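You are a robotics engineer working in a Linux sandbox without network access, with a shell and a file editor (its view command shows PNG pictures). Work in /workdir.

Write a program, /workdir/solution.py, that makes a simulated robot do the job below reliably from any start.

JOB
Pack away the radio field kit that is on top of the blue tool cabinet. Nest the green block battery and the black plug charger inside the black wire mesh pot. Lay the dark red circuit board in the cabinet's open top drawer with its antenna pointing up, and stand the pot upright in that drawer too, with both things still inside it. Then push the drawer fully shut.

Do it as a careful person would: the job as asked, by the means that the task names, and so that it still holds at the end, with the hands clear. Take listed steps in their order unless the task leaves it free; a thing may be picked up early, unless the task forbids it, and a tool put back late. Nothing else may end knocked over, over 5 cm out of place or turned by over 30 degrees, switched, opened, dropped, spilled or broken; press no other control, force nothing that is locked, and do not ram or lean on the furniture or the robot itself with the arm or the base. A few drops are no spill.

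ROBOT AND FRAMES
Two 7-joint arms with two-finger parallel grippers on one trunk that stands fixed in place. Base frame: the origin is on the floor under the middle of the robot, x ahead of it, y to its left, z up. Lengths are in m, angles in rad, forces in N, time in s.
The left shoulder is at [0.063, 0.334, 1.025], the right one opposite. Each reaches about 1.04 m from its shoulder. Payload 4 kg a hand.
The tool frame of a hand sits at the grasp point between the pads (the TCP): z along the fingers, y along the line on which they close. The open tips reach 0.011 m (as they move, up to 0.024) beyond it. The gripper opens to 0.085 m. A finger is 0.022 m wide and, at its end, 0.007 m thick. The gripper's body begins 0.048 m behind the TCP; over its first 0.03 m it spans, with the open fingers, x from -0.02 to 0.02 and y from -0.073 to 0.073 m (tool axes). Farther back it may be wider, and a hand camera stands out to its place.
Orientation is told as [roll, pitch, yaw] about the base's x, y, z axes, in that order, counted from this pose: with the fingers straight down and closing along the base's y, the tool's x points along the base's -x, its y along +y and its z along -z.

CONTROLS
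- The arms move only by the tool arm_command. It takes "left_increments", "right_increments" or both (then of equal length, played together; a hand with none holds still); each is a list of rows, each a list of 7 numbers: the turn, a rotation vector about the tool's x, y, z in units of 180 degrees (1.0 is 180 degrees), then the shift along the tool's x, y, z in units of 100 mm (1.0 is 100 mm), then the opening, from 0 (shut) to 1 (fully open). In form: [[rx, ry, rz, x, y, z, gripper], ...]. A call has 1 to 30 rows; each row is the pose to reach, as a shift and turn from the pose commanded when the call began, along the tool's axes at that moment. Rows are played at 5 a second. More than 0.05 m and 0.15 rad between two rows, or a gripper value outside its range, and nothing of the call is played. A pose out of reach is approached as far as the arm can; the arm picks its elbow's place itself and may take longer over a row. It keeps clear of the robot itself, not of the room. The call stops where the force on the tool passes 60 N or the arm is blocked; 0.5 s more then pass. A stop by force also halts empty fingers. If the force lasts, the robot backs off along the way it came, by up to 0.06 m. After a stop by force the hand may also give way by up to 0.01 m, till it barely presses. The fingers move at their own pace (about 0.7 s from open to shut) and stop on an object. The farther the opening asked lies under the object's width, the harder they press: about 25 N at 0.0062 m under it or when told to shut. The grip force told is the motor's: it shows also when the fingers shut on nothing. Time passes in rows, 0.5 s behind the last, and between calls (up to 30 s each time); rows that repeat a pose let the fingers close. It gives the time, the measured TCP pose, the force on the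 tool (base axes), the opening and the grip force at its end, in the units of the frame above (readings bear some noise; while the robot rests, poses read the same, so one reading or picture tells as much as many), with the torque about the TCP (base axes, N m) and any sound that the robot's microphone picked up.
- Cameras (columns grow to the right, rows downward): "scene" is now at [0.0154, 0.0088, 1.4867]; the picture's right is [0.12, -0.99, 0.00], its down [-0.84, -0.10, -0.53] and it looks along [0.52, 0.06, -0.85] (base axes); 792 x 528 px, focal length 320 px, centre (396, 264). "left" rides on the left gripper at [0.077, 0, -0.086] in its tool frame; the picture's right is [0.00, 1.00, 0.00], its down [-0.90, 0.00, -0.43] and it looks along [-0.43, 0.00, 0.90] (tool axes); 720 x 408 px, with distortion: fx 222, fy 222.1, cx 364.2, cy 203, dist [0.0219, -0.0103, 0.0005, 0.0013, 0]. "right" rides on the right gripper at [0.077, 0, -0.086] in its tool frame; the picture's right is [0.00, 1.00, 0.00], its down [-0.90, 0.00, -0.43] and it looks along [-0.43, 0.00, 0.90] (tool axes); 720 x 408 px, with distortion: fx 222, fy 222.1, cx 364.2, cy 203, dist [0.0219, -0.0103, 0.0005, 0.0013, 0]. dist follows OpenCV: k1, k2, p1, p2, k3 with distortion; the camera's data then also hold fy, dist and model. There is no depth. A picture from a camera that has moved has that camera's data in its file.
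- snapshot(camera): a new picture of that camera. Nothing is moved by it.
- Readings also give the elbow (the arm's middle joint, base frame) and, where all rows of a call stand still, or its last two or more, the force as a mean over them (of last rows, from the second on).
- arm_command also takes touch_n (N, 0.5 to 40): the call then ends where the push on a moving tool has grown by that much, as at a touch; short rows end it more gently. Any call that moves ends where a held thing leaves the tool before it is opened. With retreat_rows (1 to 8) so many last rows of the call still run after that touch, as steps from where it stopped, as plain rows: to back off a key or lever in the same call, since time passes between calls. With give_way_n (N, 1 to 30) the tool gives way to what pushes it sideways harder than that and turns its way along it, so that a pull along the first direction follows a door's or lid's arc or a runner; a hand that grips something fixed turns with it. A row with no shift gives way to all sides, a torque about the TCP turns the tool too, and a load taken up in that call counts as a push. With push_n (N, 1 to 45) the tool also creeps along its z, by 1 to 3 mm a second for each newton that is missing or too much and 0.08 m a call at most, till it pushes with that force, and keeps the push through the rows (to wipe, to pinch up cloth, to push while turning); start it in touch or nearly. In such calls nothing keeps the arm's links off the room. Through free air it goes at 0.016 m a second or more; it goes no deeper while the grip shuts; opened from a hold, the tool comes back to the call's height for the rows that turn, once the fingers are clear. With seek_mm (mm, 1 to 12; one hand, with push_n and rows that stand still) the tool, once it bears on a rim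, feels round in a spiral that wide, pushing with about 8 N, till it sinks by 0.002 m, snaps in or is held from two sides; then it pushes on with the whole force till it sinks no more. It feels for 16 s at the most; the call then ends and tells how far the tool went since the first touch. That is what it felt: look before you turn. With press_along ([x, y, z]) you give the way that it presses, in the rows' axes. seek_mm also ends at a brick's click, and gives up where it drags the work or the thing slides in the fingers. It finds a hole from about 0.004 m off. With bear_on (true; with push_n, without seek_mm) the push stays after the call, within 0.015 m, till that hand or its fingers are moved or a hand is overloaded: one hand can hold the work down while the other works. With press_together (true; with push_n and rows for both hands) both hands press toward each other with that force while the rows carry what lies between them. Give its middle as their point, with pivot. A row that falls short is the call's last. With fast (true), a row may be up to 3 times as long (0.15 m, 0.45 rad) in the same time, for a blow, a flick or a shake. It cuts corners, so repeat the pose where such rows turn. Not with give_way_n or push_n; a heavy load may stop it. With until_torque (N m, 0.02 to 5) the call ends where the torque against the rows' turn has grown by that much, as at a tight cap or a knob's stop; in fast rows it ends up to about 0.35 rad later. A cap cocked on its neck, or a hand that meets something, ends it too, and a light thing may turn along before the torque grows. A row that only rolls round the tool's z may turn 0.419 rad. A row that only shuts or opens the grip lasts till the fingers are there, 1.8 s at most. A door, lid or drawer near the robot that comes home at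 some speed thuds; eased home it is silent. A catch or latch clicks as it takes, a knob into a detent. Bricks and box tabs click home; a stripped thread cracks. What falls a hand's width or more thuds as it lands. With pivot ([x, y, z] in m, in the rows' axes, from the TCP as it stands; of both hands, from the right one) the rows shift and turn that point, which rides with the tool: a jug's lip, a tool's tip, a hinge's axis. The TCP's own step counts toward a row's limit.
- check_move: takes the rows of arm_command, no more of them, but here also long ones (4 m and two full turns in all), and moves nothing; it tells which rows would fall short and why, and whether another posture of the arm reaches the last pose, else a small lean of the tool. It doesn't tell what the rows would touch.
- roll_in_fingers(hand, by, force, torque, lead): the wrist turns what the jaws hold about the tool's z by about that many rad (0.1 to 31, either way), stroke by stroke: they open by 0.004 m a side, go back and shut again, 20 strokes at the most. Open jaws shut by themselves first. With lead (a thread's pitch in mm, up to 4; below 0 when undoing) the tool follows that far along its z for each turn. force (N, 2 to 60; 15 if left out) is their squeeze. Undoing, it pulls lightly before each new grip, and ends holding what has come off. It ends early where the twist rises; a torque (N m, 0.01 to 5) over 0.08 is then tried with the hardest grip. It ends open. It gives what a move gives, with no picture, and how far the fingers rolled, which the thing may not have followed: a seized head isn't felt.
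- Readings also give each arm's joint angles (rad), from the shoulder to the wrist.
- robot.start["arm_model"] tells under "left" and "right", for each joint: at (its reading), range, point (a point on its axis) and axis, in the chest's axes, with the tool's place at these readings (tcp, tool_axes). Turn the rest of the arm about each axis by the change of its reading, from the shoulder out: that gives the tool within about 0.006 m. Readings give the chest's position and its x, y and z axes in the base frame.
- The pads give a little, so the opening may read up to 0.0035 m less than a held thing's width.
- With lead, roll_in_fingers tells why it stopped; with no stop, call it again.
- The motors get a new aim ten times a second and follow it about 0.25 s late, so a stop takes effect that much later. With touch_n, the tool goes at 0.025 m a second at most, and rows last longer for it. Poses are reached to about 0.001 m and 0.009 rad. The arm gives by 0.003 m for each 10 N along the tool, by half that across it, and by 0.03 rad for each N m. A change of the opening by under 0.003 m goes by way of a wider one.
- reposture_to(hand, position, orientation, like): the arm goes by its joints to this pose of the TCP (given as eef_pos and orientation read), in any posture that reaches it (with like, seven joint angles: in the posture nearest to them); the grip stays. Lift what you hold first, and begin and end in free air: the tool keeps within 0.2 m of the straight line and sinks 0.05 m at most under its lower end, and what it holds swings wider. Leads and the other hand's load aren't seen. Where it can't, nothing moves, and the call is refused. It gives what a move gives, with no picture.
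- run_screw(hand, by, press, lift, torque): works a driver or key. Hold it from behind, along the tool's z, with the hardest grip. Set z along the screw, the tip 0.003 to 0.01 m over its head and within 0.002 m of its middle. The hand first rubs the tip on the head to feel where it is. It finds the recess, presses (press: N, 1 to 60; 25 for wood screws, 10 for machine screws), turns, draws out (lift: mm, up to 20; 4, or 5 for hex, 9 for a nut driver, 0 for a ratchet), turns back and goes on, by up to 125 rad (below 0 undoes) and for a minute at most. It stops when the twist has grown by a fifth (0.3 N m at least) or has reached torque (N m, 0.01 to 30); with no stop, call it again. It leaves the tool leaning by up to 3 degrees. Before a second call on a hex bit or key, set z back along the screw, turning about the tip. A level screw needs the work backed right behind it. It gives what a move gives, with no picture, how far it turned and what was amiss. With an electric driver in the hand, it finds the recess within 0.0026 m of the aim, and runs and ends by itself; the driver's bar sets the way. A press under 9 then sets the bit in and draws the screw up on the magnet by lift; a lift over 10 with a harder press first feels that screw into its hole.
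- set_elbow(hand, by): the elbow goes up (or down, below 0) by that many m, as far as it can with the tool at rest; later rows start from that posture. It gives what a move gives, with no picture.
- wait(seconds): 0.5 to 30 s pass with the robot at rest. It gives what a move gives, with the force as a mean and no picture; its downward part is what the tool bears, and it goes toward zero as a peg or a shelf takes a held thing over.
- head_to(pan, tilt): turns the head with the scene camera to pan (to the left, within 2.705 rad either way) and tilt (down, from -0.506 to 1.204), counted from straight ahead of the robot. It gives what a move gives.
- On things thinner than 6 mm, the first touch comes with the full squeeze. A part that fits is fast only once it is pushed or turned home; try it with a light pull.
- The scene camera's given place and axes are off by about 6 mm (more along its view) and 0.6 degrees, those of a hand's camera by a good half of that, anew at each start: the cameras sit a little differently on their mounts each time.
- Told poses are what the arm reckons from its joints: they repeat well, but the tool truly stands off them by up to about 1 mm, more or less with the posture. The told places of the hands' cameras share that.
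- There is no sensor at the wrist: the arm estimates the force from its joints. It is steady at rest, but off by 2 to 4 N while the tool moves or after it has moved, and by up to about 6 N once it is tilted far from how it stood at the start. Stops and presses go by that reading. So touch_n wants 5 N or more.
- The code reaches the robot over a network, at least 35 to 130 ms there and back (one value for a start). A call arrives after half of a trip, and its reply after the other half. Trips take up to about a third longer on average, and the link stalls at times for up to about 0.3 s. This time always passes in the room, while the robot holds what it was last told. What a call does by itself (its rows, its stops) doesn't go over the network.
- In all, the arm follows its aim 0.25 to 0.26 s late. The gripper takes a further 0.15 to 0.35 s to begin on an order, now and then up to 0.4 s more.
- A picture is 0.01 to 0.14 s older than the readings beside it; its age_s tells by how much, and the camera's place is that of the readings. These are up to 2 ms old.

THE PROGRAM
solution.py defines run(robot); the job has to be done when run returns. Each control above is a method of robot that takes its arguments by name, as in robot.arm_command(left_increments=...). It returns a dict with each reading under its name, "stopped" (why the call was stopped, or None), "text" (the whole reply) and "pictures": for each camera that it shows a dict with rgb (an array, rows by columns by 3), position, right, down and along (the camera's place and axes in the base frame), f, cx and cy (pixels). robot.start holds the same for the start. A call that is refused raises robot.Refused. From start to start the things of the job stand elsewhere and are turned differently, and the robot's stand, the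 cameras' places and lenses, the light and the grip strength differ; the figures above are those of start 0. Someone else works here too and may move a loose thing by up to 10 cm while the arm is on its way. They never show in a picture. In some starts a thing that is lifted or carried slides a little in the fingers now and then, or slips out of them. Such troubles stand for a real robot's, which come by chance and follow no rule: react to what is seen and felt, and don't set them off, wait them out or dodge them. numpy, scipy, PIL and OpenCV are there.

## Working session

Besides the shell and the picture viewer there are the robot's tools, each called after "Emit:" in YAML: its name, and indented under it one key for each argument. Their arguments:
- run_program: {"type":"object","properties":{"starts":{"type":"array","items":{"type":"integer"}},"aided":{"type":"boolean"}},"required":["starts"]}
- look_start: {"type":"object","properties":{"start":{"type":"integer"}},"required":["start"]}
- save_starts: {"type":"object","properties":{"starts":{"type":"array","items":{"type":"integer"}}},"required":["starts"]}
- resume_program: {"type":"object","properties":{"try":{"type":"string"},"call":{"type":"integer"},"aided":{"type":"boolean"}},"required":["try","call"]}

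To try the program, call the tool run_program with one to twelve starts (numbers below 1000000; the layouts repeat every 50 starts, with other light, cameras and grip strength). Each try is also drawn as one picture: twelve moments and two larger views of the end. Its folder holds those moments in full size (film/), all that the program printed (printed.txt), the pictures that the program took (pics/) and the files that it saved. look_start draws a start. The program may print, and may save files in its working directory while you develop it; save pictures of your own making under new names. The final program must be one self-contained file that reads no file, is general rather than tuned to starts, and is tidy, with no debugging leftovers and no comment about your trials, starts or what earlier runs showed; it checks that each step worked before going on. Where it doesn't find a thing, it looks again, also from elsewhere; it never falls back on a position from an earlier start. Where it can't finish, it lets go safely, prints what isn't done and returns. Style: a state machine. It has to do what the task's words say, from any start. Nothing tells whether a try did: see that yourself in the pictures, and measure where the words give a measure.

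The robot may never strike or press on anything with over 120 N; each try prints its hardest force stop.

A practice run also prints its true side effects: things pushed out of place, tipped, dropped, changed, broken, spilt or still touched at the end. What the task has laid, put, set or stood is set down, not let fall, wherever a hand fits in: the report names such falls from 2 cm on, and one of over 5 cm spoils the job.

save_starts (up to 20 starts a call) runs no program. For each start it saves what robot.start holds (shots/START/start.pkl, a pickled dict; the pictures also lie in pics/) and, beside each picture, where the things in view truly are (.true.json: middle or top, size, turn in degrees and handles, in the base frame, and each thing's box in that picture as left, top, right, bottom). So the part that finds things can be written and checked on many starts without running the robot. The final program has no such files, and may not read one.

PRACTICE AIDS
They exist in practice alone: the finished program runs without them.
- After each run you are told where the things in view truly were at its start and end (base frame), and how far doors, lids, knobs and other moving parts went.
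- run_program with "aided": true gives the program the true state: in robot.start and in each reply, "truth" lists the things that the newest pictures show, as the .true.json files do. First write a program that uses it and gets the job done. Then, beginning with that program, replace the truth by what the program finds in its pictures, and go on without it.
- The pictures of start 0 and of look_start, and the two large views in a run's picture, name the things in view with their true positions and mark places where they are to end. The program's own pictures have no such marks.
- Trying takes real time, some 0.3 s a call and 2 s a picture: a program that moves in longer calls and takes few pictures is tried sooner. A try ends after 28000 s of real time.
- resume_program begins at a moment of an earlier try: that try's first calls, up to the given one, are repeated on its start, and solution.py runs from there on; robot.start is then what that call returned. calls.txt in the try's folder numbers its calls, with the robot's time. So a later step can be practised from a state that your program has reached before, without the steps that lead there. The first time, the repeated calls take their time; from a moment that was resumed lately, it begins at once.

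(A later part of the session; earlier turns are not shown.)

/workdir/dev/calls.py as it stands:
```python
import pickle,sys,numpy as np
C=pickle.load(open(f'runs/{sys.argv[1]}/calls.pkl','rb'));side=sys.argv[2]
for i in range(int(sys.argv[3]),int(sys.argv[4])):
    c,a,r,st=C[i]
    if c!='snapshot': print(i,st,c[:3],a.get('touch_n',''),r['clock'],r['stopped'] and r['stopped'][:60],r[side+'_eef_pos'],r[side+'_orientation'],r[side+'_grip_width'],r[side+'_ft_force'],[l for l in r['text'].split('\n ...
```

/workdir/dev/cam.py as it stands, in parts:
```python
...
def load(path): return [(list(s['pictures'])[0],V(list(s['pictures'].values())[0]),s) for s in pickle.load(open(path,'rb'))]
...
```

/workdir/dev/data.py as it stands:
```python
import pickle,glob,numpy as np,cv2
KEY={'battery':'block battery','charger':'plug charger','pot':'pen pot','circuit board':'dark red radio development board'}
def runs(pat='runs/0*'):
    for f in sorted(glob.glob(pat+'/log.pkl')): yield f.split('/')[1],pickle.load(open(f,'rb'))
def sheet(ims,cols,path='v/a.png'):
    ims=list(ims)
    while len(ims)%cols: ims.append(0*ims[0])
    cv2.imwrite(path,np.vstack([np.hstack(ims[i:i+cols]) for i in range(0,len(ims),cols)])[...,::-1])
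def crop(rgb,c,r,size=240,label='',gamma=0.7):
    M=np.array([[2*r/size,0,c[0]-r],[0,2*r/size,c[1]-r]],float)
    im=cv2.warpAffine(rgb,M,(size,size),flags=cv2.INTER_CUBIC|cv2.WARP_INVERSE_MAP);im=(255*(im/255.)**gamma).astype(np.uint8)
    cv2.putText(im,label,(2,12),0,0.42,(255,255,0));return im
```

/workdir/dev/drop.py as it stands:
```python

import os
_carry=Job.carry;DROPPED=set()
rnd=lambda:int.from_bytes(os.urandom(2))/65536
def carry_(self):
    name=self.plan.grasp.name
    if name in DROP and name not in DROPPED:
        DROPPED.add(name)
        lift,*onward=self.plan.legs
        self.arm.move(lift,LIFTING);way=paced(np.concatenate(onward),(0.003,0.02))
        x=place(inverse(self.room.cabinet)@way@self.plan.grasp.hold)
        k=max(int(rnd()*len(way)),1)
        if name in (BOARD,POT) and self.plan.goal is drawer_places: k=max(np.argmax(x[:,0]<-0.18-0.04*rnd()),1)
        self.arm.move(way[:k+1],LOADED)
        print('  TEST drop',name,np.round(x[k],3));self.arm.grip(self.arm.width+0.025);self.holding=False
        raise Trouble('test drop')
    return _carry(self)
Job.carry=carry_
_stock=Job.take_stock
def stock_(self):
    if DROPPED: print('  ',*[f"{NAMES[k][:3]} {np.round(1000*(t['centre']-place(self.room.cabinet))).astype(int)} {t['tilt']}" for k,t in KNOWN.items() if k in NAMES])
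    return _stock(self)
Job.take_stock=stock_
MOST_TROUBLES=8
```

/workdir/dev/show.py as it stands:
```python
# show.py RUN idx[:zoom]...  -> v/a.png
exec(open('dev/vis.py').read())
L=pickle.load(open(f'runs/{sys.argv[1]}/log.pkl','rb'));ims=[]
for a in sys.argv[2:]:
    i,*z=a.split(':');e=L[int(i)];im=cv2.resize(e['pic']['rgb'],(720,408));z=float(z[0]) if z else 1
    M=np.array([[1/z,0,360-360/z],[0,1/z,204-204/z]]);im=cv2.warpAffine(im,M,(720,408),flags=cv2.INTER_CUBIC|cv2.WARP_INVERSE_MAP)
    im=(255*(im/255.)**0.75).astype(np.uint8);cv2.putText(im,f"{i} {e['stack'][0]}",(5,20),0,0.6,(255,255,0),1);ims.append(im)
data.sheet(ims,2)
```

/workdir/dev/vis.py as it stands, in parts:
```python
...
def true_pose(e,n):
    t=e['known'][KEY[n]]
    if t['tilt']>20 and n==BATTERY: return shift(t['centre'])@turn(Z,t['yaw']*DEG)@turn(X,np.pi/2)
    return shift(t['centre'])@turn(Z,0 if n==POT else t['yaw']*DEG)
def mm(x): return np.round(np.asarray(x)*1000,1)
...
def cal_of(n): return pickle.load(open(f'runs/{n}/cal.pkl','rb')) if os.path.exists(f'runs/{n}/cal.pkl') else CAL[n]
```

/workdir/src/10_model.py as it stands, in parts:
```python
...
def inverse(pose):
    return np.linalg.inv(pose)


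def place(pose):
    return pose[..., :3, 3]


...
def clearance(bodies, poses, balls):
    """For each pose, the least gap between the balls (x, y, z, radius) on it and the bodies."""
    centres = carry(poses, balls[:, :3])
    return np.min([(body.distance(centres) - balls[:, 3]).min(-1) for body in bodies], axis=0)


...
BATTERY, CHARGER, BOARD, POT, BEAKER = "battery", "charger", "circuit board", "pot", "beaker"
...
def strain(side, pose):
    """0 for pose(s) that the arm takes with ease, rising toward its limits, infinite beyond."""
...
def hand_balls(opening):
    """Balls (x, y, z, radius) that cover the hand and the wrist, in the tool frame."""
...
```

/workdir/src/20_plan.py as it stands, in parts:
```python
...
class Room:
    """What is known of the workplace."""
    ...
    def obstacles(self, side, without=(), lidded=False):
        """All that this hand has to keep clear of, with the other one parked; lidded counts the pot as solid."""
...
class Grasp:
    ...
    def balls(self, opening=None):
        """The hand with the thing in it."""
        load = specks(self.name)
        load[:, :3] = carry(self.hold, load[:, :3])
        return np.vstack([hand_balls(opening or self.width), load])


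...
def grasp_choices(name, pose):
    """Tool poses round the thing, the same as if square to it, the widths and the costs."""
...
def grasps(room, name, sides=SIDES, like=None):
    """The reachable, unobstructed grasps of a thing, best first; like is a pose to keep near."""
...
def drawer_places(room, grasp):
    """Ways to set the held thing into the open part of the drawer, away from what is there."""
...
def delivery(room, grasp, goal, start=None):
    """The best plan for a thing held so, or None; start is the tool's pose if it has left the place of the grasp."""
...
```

Emit:
run_program:
  starts: [1033,1034,1037,1038,1035,2022]
  aided: true

```text
start 1033: the program ran to its end; ended at 584 s after 290 calls; force stops 0; side effects: none; picture: runs/027_start1033/film.png
truly, at the start (base frame, m): block battery middle [0.8, 0.23, 0.874], turned 16.0 degrees; pen pot middle [0.686, 0.016, 0.899], turned 25.0 degrees; plug charger middle [0.696, 0.164, 0.862], turned 140.0 degrees; dark red radio development board middle [0.656, -0.134, 0.858], turned 174.0 degrees; top tool cabinet drawer inside top [0.616, -0.04, 0.706], turned -90.0 degrees; top tool cabinet drawer middle [0.519, -0.04, 0.741], slid to 0.2 (shut 0.0, open 0.375); stub antenna middle [0.622, -0.09, 0.896], turned 174.0 degrees; radio module middle [0.634, -0.1, 0.867], turned 174.0 degrees; TARE key middle [0.561, 0.397, 0.822], slid to -0.0 (shut 0.0, open 0.002)
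truly, at the end (base frame, m): block battery middle [0.745, 0.015, 0.719], turned -74.0 degrees; pen pot middle [0.74, 0.029, 0.755], turned 5.0 degrees; plug charger middle [0.736, 0.047, 0.752], turned 106.0 degrees; dark red radio development board middle [0.706, -0.183, 0.714], turned 179.0 degrees; top tool cabinet drawer middle [0.719, -0.04, 0.741], slid to -0.0 (shut 0.0, open 0.375); TARE key middle [0.561, 0.397, 0.822], slid to -0.0 (shut 0.0, open 0.002)
truly, parts that move: top tool cabinet drawer slides from 0 (shut) to 375 (open) mm: 200 at the start, -0 to 200 on the way, -0 at the end; TARE key slides from 0 (shut) to 2 (open) mm: -0 at the start, -0 to -0 on the way, -0 at the end; hot plate switch turns from -12 (shut) to 12 (open) degrees: -12 at the start, -12 to -12 on the way, -12 at the end; hot plate heat knob turns from -120 (shut) to 120 (open) degrees: -0 at the start, -0 to -0 on the way, -0 at the end; hot plate cooling rotor turns from 0 (shut) to 360 (open) degrees: 0 at the start, 0 to 0 on the way, 0 at the end
  TEST drop battery [-0.063  0.268  0.946]
CARRY: test drop
   bat [-190  281  859] 90 pot [-139   57  899] 0 cha [-129  205  862] 0 cir [-169  -93  858] 0
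The battery is in the pot.
  TEST drop charger [-0.129  0.069  1.02 ]
CARRY: test drop
   bat [-142   57  863] 90 pot [-136   61  899] 0 cha [-150   65  902] 90 cir [-169  -93  858] 0
   locate 24 charger n6 s0.05 e103.3
  TEST drop circuit board [-0.193 -0.1    0.908]
CARRY: test drop
   bat [-142   57  863] 90 pot [-136   61  899] 0 cha [-150   65  902] 90 cir [-149 -109  858] 0
The circuit board is in the drawer.
  TEST drop pot [-0.185  0.064  0.949]
CARRY: test drop
   bat [-177   72  863] 90 pot [-178   77  899] 0 cha [-185   95  901] 106 cir [-323 -142  714] 0
The pot is in the drawer.
The drawer is shut, and the job is done.
steps 57 pics 49 ['drawer 8.673617379884035e-18']

start 1034: the program ran to its end; ended at 610 s after 321 calls; force stops 0; side effects: none; picture: runs/027_start1034/film.png
truly, at the start (base frame, m): block battery middle [0.664, -0.039, 0.874], turned -126.0 degrees; pen pot middle [0.62, -0.11, 0.899], turned -90.0 degrees; plug charger middle [0.797, -0.014, 0.862], turned -137.0 degrees; dark red radio development board middle [0.612, -0.316, 0.858], turned 143.0 degrees; top tool cabinet drawer inside top [0.566, -0.09, 0.706], turned -90.0 degrees; top tool cabinet drawer middle [0.469, -0.09, 0.741], slid to 0.2 (shut 0.0, open 0.375); stub antenna middle [0.607, -0.261, 0.896], turned 143.0 degrees; empty beaker middle [0.75, 0.11, 0.897], turned -90.0 degrees; radio module middle [0.611, -0.276, 0.867], turned 143.0 degrees; TARE key middle [0.511, 0.347, 0.822], slid to -0.0 (shut 0.0, open 0.002)
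truly, at the end (base frame, m): block battery middle [0.62, -0.103, 0.867], turned -65.0 degrees; pen pot middle [0.62, -0.102, 0.899], turned -94.0 degrees; plug charger middle [0.621, -0.099, 0.892], turned -9.0 degrees; dark red radio development board middle [0.589, -0.302, 0.859], turned 147.0 degrees; top tool cabinet drawer inside top [0.566, -0.09, 0.706], turned -90.0 degrees; top tool cabinet drawer middle [0.469, -0.09, 0.741], slid to 0.2 (shut 0.0, open 0.375); stub antenna middle [0.58, -0.248, 0.898], turned 147.0 degrees; TARE key middle [0.511, 0.347, 0.822], slid to -0.0 (shut 0.0, open 0.002); radio module middle [0.585, -0.262, 0.869], turned 147.0 degrees; parts scale middle [0.565, 0.385, 0.811], turned -90.0 degrees; purple pasted board middle [0.565, 0.54, 0.801], turned -78.0 degrees
truly, parts that move: top tool cabinet drawer slides from 0 (shut) to 375 (open) mm: 200 at the start, 200 to 200 on the way, 200 at the end; TARE key slides from 0 (shut) to 2 (open) mm: -0 at the start, -0 to -0 on the way, -0 at the end; hot plate switch turns from -12 (shut) to 12 (open) degrees: -12 at the start, -12 to -12 on the way, -12 at the end; hot plate heat knob turns from -120 (shut) to 120 (open) degrees: -0 at the start, -0 to -0 on the way, -0 at the end; hot plate cooling rotor turns from 0 (shut) to 360 (open) degrees: 0 at the start, 0 to 0 on the way, 0 at the end
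  TEST drop battery [-0.153 -0.011  1.011]
CARRY: test drop
   bat [-149  -18  867] 90 pot [-145  -13  899] 0 cha [ 22  75 862] 0 cir [-163 -227  858] 0
   locate 12 battery n6 s0.00 enan
  TEST drop charger [-1.260e-01 -1.000e-03  1.006e+00]
CARRY: test drop
   bat [-155  -14  867] 90 pot [-155  -13  899] 0 cha [-154  -10  892] 180 cir [-163 -227  858] 0
   locate 21 charger n6 s0.00 enan
  TEST drop circuit board [-0.192 -0.212  0.908]
CARRY: test drop
   bat [-155  -14  867] 90 pot [-155  -13  899] 0 cha [-154  -10  892] 180 cir [-186 -213  859] 2
CHOOSE: the circuit board cannot be reached
   bat [-155  -14  867] 90 pot [-155  -13  899] 0 cha [-154  -10  892] 180 cir [-186 -213  859] 2
CHOOSE: the circuit board cannot be reached
   bat [-155  -14  867] 90 pot [-155  -13  899] 0 cha [-154  -10  892] 180 cir [-186 -213  859] 2
CHOOSE: the circuit board cannot be reached
   bat [-155  -14  867] 90 pot [-155  -13  899] 0 cha [-154  -10  892] 180 cir [-186 -213  859] 2
CHOOSE: the circuit board cannot be reached
   bat [-155  -14  867] 90 pot [-155  -13  899] 0 cha [-154  -10  892] 180 cir [-186 -213  859] 2
CHOOSE: the circuit board cannot be reached
   bat [-155  -14  867] 90 pot [-155  -13  899] 0 cha [-154  -10  892] 180 cir [-186 -213  859] 2
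CHOOSE: the circuit board cannot be reached
Not done: the circuit board is not in the drawer; the pot is not in the drawer; the drawer is not shut.
steps 49 pics 62 ['drawer 0.20050000000000018']

start 1037: the program ran to its end; ended at 613 s after 305 calls; force stops 0; side effects: none; picture: runs/027_start1037/film.png
truly, at the start (base frame, m): block battery middle [0.643, 0.249, 0.874], turned -29.0 degrees; pen pot middle [0.658, -0.027, 0.899], turned 42.0 degrees; plug charger middle [0.731, 0.08, 0.862], turned -92.0 degrees; dark red radio development board middle [0.673, -0.176, 0.858], turned 107.0 degrees; top tool cabinet drawer inside top [0.616, -0.04, 0.706], turned -90.0 degrees; top tool cabinet drawer middle [0.519, -0.04, 0.741], slid to 0.2 (shut 0.0, open 0.375); stub antenna middle [0.701, -0.128, 0.896], turned 107.0 degrees; radio module middle [0.696, -0.143, 0.867], turned 107.0 degrees; TARE key middle [0.561, 0.397, 0.822], slid to -0.0 (shut 0.0, open 0.002); empty beaker middle [0.8, 0.16, 0.897], turned -90.0 degrees
truly, at the end (base frame, m): pen pot middle [0.738, 0.029, 0.755], turned 68.0 degrees; plug charger middle [0.747, 0.022, 0.733], turned -7.0 degrees; dark red radio development board middle [0.707, -0.184, 0.714], turned 15.0 degrees; top tool cabinet drawer middle [0.719, -0.04, 0.741], slid to -0.0 (shut 0.0, open 0.375); TARE key middle [0.561, 0.397, 0.822], slid to -0.0 (shut 0.0, open 0.002)
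truly, parts that move: top tool cabinet drawer slides from 0 (shut) to 375 (open) mm: 200 at the start, -0 to 200 on the way, -0 at the end; TARE key slides from 0 (shut) to 2 (open) mm: -0 at the start, -0 to -0 on the way, -0 at the end; hot plate switch turns from -12 (shut) to 12 (open) degrees: -12 at the start, -12 to -12 on the way, -12 at the end; hot plate heat knob turns from -120 (shut) to 120 (open) degrees: -0 at the start, -0 to -0 on the way, -0 at the end; hot plate cooling rotor turns from 0 (shut) to 360 (open) degrees: 0 at the start, 0 to 0 on the way, 0 at the end; second tool cabinet drawer slides from 0 (shut) to 375 (open) mm: 0 at the start, 0 to 0 on the way, 0 at the end; development board RESET button slides from 0 (shut) to 1 (open) mm: -0 at the start, -0 to -0 on the way, -0 at the end
  TEST drop battery [-0.167  0.044  1.006]
CARRY: test drop
   bat [-175   10  867] 90 pot [-163    4  899] 0 cha [-93 120 862] 0 cir [-151 -136  858] 0
   locate 12 battery n6 s0.00 enan
The charger has been moved.
  TEST drop charger [-0.166  0.033  1.015]
CARRY: test drop
   bat [-172   20  867] 90 pot [-159    5  899] 0 cha [-152   -3  876] 43 cir [-151 -136  858] 0
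   locate 28 charger n6 s0.08 e57.7
  TEST drop circuit board [-0.186 -0.138  0.908]
CARRY: test drop
   bat [-172   20  867] 90 pot [-159    5  899] 0 cha [-152   -3  876] 43 cir [-182 -150  864] 6
   locate 37 circuit board n6 s0.12 e6.2
   locate 38 circuit board n1 s0.27 e6.1
   locate 40 circuit board n1 s0.26 e6.2
   locate 41 circuit board n1 s0.26 e6.1
The circuit board is in the drawer.
  TEST drop pot [-0.21   0.03   0.949]
CARRY: test drop
   bat [-216   38  877] 96 pot [-196   26  905] 10 cha [-191   20  881] 52 cir [-321 -144  714] 0
The pot is in the drawer.
The drawer is shut, and the job is done.
steps 61 pics 56 ['drawer -0.0004999999999999918']

start 1038: the program ran to its end; ended at 743 s after 379 calls; force stops 0; side effects: none; picture: runs/027_start1038/film.png
truly, at the start (base frame, m): block battery middle [0.799, 0.023, 0.874], turned -56.0 degrees; pen pot middle [0.638, -0.044, 0.899], turned -16.0 degrees; plug charger middle [0.682, 0.248, 0.862], turned 143.0 degrees; dark red radio development board middle [0.621, -0.268, 0.858], turned 56.0 degrees; top tool cabinet drawer inside top [0.566, -0.04, 0.706], turned -90.0 degrees; top tool cabinet drawer middle [0.469, -0.04, 0.741], slid to 0.2 (shut 0.0, open 0.375); stub antenna middle [0.675, -0.259, 0.896], turned 56.0 degrees
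truly, at the end (base frame, m): block battery middle [0.64, -0.038, 0.863], turned -20.0 degrees; pen pot middle [0.639, -0.045, 0.899], turned -16.0 degrees; plug charger middle [0.647, -0.038, 0.9], turned 33.0 degrees; dark red radio development board middle [0.574, -0.255, 0.86], turned 68.0 degrees; top tool cabinet drawer inside top [0.566, -0.04, 0.706], turned -90.0 degrees; top tool cabinet drawer middle [0.469, -0.04, 0.741], slid to 0.2 (shut 0.0, open 0.375); TARE key middle [0.511, 0.397, 0.822], slid to -0.0 (shut 0.0, open 0.002); stub antenna middle [0.626, -0.235, 0.896], turned 68.0 degrees; radio module middle [0.613, -0.244, 0.868], turned 68.0 degrees; parts scale middle [0.565, 0.435, 0.811], turned -90.0 degrees
truly, parts that move: top tool cabinet drawer slides from 0 (shut) to 375 (open) mm: 200 at the start, 200 to 200 on the way, 200 at the end; TARE key slides from 0 (shut) to 2 (open) mm: -0 at the start, -0 to -0 on the way, -0 at the end; hot plate switch turns from -12 (shut) to 12 (open) degrees: -12 at the start, -12 to -12 on the way, -12 at the end; hot plate heat knob turns from -120 (shut) to 120 (open) degrees: -0 at the start, -0 to -0 on the way, -0 at the end; hot plate cooling rotor turns from 0 (shut) to 360 (open) degrees: 0 at the start, 0 to 0 on the way, 0 at the end
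  TEST drop battery [-0.048  0.036  0.996]
CARRY: test drop
   bat [-21  87 859] 90 pot [-138   -5  899] 0 cha [-94 287 862] 0 cir [-155 -229  858] 0
The battery is in the pot.
  TEST drop charger [-0.11   0.195  1.004]
CARRY: test drop
   bat [-134    3  863] 90 pot [-138   -4  899] 0 cha [-152  208  862] 0 cir [-155 -229  858] 0
The charger is in the pot.
  TEST drop circuit board [-0.193 -0.209  0.908]
CARRY: test drop
   bat [-136    1  863] 90 pot [-137   -6  899] 0 cha [-129    1  900] 42 cir [-202 -216  860] 2
CHOOSE: the circuit board cannot be reached
   bat [-136    1  863] 90 pot [-137   -6  899] 0 cha [-129    1  900] 42 cir [-202 -216  860] 2
CHOOSE: the circuit board cannot be reached
   bat [-136    1  863] 90 pot [-137   -6  899] 0 cha [-129    1  900] 42 cir [-202 -216  860] 2
CHOOSE: the circuit board cannot be reached
   bat [-136    1  863] 90 pot [-137   -6  899] 0 cha [-129    1  900] 42 cir [-202 -216  860] 2
CHOOSE: the circuit board cannot be reached
   bat [-136    1  863] 90 pot [-137   -6  899] 0 cha [-129    1  900] 42 cir [-202 -216  860] 2
CHOOSE: the circuit board cannot be reached
   bat [-136    1  863] 90 pot [-137   -6  899] 0 cha [-129    1  900] 42 cir [-202 -216  860] 2
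CHOOSE: the circuit board cannot be reached
Not done: the circuit board is not in the drawer; the pot is not in the drawer; the drawer is not shut.
steps 71 pics 73 ['drawer 0.20050000000000018']

start 1035: the program ran to its end; ended at 759 s after 344 calls; force stops 0; side effects: none; picture: runs/027_start1035/film.png
truly, at the start (base frame, m): block battery middle [0.823, 0.112, 0.874], turned -83.0 degrees; pen pot middle [0.635, 0.056, 0.899], turned -106.0 degrees; plug charger middle [0.638, 0.238, 0.862], turned -107.0 degrees; dark red radio development board middle [0.633, -0.218, 0.858], turned 149.0 degrees; top tool cabinet drawer inside top [0.566, 0.01, 0.706], turned -90.0 degrees; top tool cabinet drawer middle [0.469, 0.01, 0.741], slid to 0.2 (shut 0.0, open 0.375); stub antenna middle [0.621, -0.164, 0.896], turned 149.0 degrees; radio module middle [0.628, -0.178, 0.867], turned 149.0 degrees
truly, at the end (base frame, m): block battery middle [0.698, 0.083, 0.719], turned 51.0 degrees; pen pot middle [0.69, 0.079, 0.755], turned -114.0 degrees; plug charger middle [0.684, 0.069, 0.745], turned 164.0 degrees; dark red radio development board middle [0.64, -0.165, 0.714], turned 34.0 degrees; top tool cabinet drawer middle [0.669, 0.01, 0.741], slid to -0.0 (shut 0.0, open 0.375); TARE key middle [0.511, 0.447, 0.822], slid to -0.0 (shut 0.0, open 0.002); parts scale middle [0.565, 0.485, 0.811], turned -90.0 degrees
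truly, parts that move: top tool cabinet drawer slides from 0 (shut) to 375 (open) mm: 200 at the start, -0 to 200 on the way, -0 at the end; TARE key slides from 0 (shut) to 2 (open) mm: -0 at the start, -0 to -0 on the way, -0 at the end; hot plate switch turns from -12 (shut) to 12 (open) degrees: -12 at the start, -12 to -12 on the way, -12 at the end; hot plate heat knob turns from -120 (shut) to 120 (open) degrees: -0 at the start, -0 to -0 on the way, -0 at the end; hot plate cooling rotor turns from 0 (shut) to 360 (open) degrees: 0 at the start, 0 to 0 on the way, 0 at the end
  TEST drop battery [-0.059  0.066  0.996]
CARRY: test drop
   bat [  7  -3 868] 90 pot [-140   47  899] 0 cha [-137  229  862] 0 cir [-142 -227  858] 0
The battery is in the pot.
  TEST drop charger [-0.131  0.145  0.994]
CARRY: test drop
   bat [-139   51  867] 90 pot [-147   51  899] 0 cha [-235    9  718] 0 cir [-142 -227  858] 0
The charger is on a handier spot.
The charger is in the pot.
  TEST drop circuit board [-0.209 -0.196  0.908]
CARRY: test drop
   bat [-140   51  867] 90 pot [-148   50  899] 0 cha [-161   40  910] 105 cir [-201 -191  860] 2
The circuit board is in the drawer.
  TEST drop pot [-0.188  0.047  0.949]
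CARRY: test drop
   bat [-168   65  863] 90 pot [-176   61  899] 0 cha [-182   51  889] 97 cir [-339 -174  714] 0
The pot is in the drawer.
The drawer is shut, and the job is done.
steps 76 pics 59 ['drawer 8.673617379884035e-18']

start 2022: the program ran to its end; ended at 503 s after 252 calls; force stops 0; side effects: none; picture: runs/027_start2022/film.png
truly, at the start (base frame, m): block battery middle [0.859, 0.027, 0.874], turned 174.0 degrees; pen pot middle [0.767, 0.029, 0.899], turned 8.0 degrees; plug charger middle [0.815, 0.198, 0.862], turned 101.0 degrees; dark red radio development board middle [0.782, -0.241, 0.858], turned 81.0 degrees; top tool cabinet drawer inside top [0.716, -0.04, 0.706], turned -90.0 degrees; top tool cabinet drawer middle [0.619, -0.04, 0.741], slid to 0.2 (shut 0.0, open 0.375)
truly, at the end (base frame, m): block battery middle [0.772, -0.038, 0.863], turned -120.0 degrees; pen pot middle [0.778, -0.043, 0.899], turned 33.0 degrees; plug charger middle [0.784, 0.029, 0.881], turned -166.0 degrees; dark red radio development board middle [0.782, -0.241, 0.858], turned 81.0 degrees; top tool cabinet drawer inside top [0.716, -0.04, 0.706], turned -90.0 degrees; top tool cabinet drawer middle [0.619, -0.04, 0.741], slid to 0.2 (shut 0.0, open 0.375)
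truly, parts that move: top tool cabinet drawer slides from 0 (shut) to 375 (open) mm: 200 at the start, 200 to 200 on the way, 200 at the end; TARE key slides from 0 (shut) to 2 (open) mm: -0 at the start, -0 to -0 on the way, -0 at the end; hot plate switch turns from -12 (shut) to 12 (open) degrees: -12 at the start, -12 to -12 on the way, -12 at the end; hot plate heat knob turns from -120 (shut) to 120 (open) degrees: -0 at the start, -0 to -0 on the way, -0 at the end; hot plate cooling rotor turns from 0 (shut) to 360 (open) degrees: 0 at the start, 0 to 0 on the way, 0 at the end
  TEST drop pot [-0.165 -0.019  0.939]
CARRY: test drop
   bat [-65  68 874] 0 pot [-146    1  899] 0 cha [-109  239  862] 0 cir [-142 -200  858] 0
  STOP 72 
CARRY: the left arm did not get through: stopped in row 8 (left hand): the held thing left the tool; the commanded pose is now the measured one
   bat [-83  67 874] 0 pot [-146    1  899] 0 cha [-109  239  862] 0 cir [-142 -200  858] 0
The battery is in the pot.
  TEST drop charger [-0.124  0.103  1.   ]
CARRY: test drop
   bat [-152    3  863] 90 pot [-146   -2  899] 0 cha [-140   70  881] 90 cir [-142 -200  858] 0
   locate 32 charger n6 s0.06 e308.1
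   locate 34 charger n1 s0.06 e310.5
   locate 35 charger n1 s0.13 e309.9
GRASP: the fingers did not get the charger
   bat [-152    3  863] 90 pot [-146   -2  899] 0 cha [-140   70  881] 90 cir [-142 -200  858] 0
   locate 42 charger n6 s0.10 e308.6
   locate 44 charger n1 s0.09 e309.9
   locate 46 charger n1 s0.05 e221.9
   locate 47 charger n1 s0.09 e309.8
The charger has been moved.
   locate 48 charger n1 s0.10 e309.0
GRASP: the fingers did not get the charger
SURVEY: there is no way to a place to look from
SURVEY: there is no way to a place to look from
SURVEY: there is no way to a place to look from
SURVEY: there is no way to a place to look from
Not done: the charger is not in the pot; the circuit board is not in the drawer; the pot is not in the drawer; the drawer is not shut.
steps 57 pics 50 ['drawer 0.20000000000000018']
```

```bash
cd /workdir && cat > dev/w19.py <<'E'
exec(open('dev/vis.py').read())
for n in ('027_start1034','027_start1038'):
    L=pickle.load(open(f'runs/{n}/log.pkl','rb'));cab,M=cal_of(n);e=L[-1]
    room=Room(cab,0.2,things={k:true_pose(e,k) for k in (BOARD,POT)});room.things[BOARD][2,3]=0.858
    G=grasps(room,BOARD);print(n,len(G),mm(place(room.things[BOARD])-place(cab)))
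    seen=set()
    for g in G:
        k=(g.side,round(g.width,3),round(place(inverse(g.hold))[1],2))
        if k not in seen: seen.add(k);print('  ',k,round(g.cost,1),len(drawer_places(room,g)),bool(delivery(room,g,drawer_places)),mm(clearance(room.obstacles(g.side,without=[BOARD]),g.pose,g.balls())))
    tools,sq,w,c=grasp_choices(BOARD,room.things[BOARD])
    for j,part in enumerate(np.split(np.arange(len(w)),4)):
        cl=clearance(room.obstacles('right',without=[BOARD]),tools[part],hand_balls(w[part[0]]));print('   grip',j,mm(cl.max()),np.isfinite(strain('right',tools[part])).sum())
E
python3 dev/w19.py; grep -n "grasp\|survey\|recover\|give" runs/027_start2022/trace.txt | tail -14; python3 dev/calls.py 027_start2022 left 232 252 | cut -c1-150; python3 dev/show.py 027_start1034 28:1.6 31:1.6; cp v/a.png v/b.png; python3 dev/show.py 027_start2022 29:1.5 30:1.5 31:1.5 32:1.5 33:1.5 35:1.5
```

```text
027_start1034 0 [-186.  -212.9  858. ]
   grip 0 2.3 32
   grip 1 3.9 27
   grip 2 -3.6 34
   grip 3 2.2 34
027_start1038 0 [-202.4 -216.   858. ]
   grip 0 1.3 24
   grip 1 3.2 34
   grip 2 0.7 25
   grip 3 -0.0 27
71:survey calls 134-165 t312 cpu3 charger left nestings c2>10 w0.0851
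87:grasp calls 184-190 t377 cpu0 charger right top_places c10>7 w0.0601
88:recover calls 190-191 t379 cpu0 charger right top_places c10>7 w0.0601
89:survey calls 191-215 t412 cpu3 charger right top_places c10>7 w0.0851
115:grasp calls 240-246 t486 cpu0 charger right top_places c13>7 w0.0601
116:recover calls 246-247 t490 cpu0 charger right top_places c13>7 w0.0601
117:survey calls 247-247 t490 cpu0 charger right top_places c13>7 w0.0601
118:recover calls 247-248 t492 cpu0 charger right top_places c13>7 w0.0601
119:survey calls 248-248 t492 cpu0 charger right top_places c13>7 w0.0601
120:recover calls 248-249 t494 cpu0 charger right top_places c13>7 w0.0601
121:survey calls 249-249 t494 cpu0 charger right top_places c13>7 w0.0601
122:recover calls 249-250 t495 cpu0 charger right top_places c13>7 w0.0601
123:survey calls 250-250 t495 cpu0 charger right top_places c13>7 w0.0601
124:give_up calls 250-252 t503 cpu0 charger right top_places c13>7 w0.0601
232 look_again arm  458.8 None [0.322, 0.4008, 1.1514] [-0.002, 0.0, 3.136] 0.0851 [1.6, 1.2, 0.9] []
234 inspect arm  466.9 None [0.322, 0.4008, 1.1514] [-0.002, 0.0, 3.136] 0.0851 [2.2, 1.2, 0.9] []
235 inspect arm  469.9 None [0.3219, 0.4008, 1.1514] [-0.002, 0.0, 3.136] 0.0851 [2.2, 1.4, 0.2] []
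237 reach arm  471.9 None [0.322, 0.4008, 1.1514] [-0.002, 0.0, 3.136] 0.0851 [2.1, 0.9, 0.2] []
238 reach arm  473.3 None [0.322, 0.4008, 1.1514] [-0.002, 0.0, 3.136] 0.0851 [1.8, 1.4, -0.7] []
240 grasp arm 7.0 476.4 None [0.322, 0.4007, 1.1514] [-0.002, 0.0, 3.136] 0.0851 [1.4, 1.1, -1.7] []
241 grasp arm  478.6 None [0.322, 0.4008, 1.1514] [-0.002, 0.0, 3.136] 0.0851 [0.8, 0.5, -1.3] []
242 grasp arm  479.9 None [0.322, 0.4008, 1.1514] [-0.002, 0.0, 3.136] 0.0851 [0.9, 0.4, -1.1] []
243 grasp arm  481.7 None [0.322, 0.4008, 1.1514] [-0.002, 0.0, 3.136] 0.0851 [0.5, 0.8, -1.6] []
244 grasp arm  483.0 None [0.322, 0.4008, 1.1514] [-0.002, 0.0, 3.136] 0.0851 [0.8, 0.7, -1.5] []
245 grasp arm  485.6 None [0.322, 0.4008, 1.1514] [-0.002, 0.0, 3.136] 0.0851 [1.1, 1.0, -1.8] []
246 recover arm 14.0 490.4 None [0.322, 0.4008, 1.1514] [-0.002, 0.0, 3.136] 0.0851 [1.9, -0.9, 0.6] []
247 recover arm 14.0 492.0 None [0.322, 0.4008, 1.1514] [-0.002, 0.0, 3.136] 0.0851 [2.3, -0.7, 0.8] []
248 recover arm 14.0 493.5 None [0.322, 0.4008, 1.1514] [-0.002, 0.0, 3.136] 0.0851 [2.2, 0.1, 1.2] []
249 recover arm 14.0 494.6 None [0.322, 0.4008, 1.1514] [-0.002, 0.0, 3.136] 0.0851 [2.0, 0.3, 1.2] []
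250 give_up arm 14.0 497.4 None [0.322, 0.4008, 1.1514] [-0.002, 0.0, 3.136] 0.0851 [2.0, 1.3, 1.5] []
251 give_up rep  503.0 None [0.322, 0.4008, 1.1514] [-0.002, 0.0, 3.136] 0.0851 [-1.5, -0.2, 0.8] []
```

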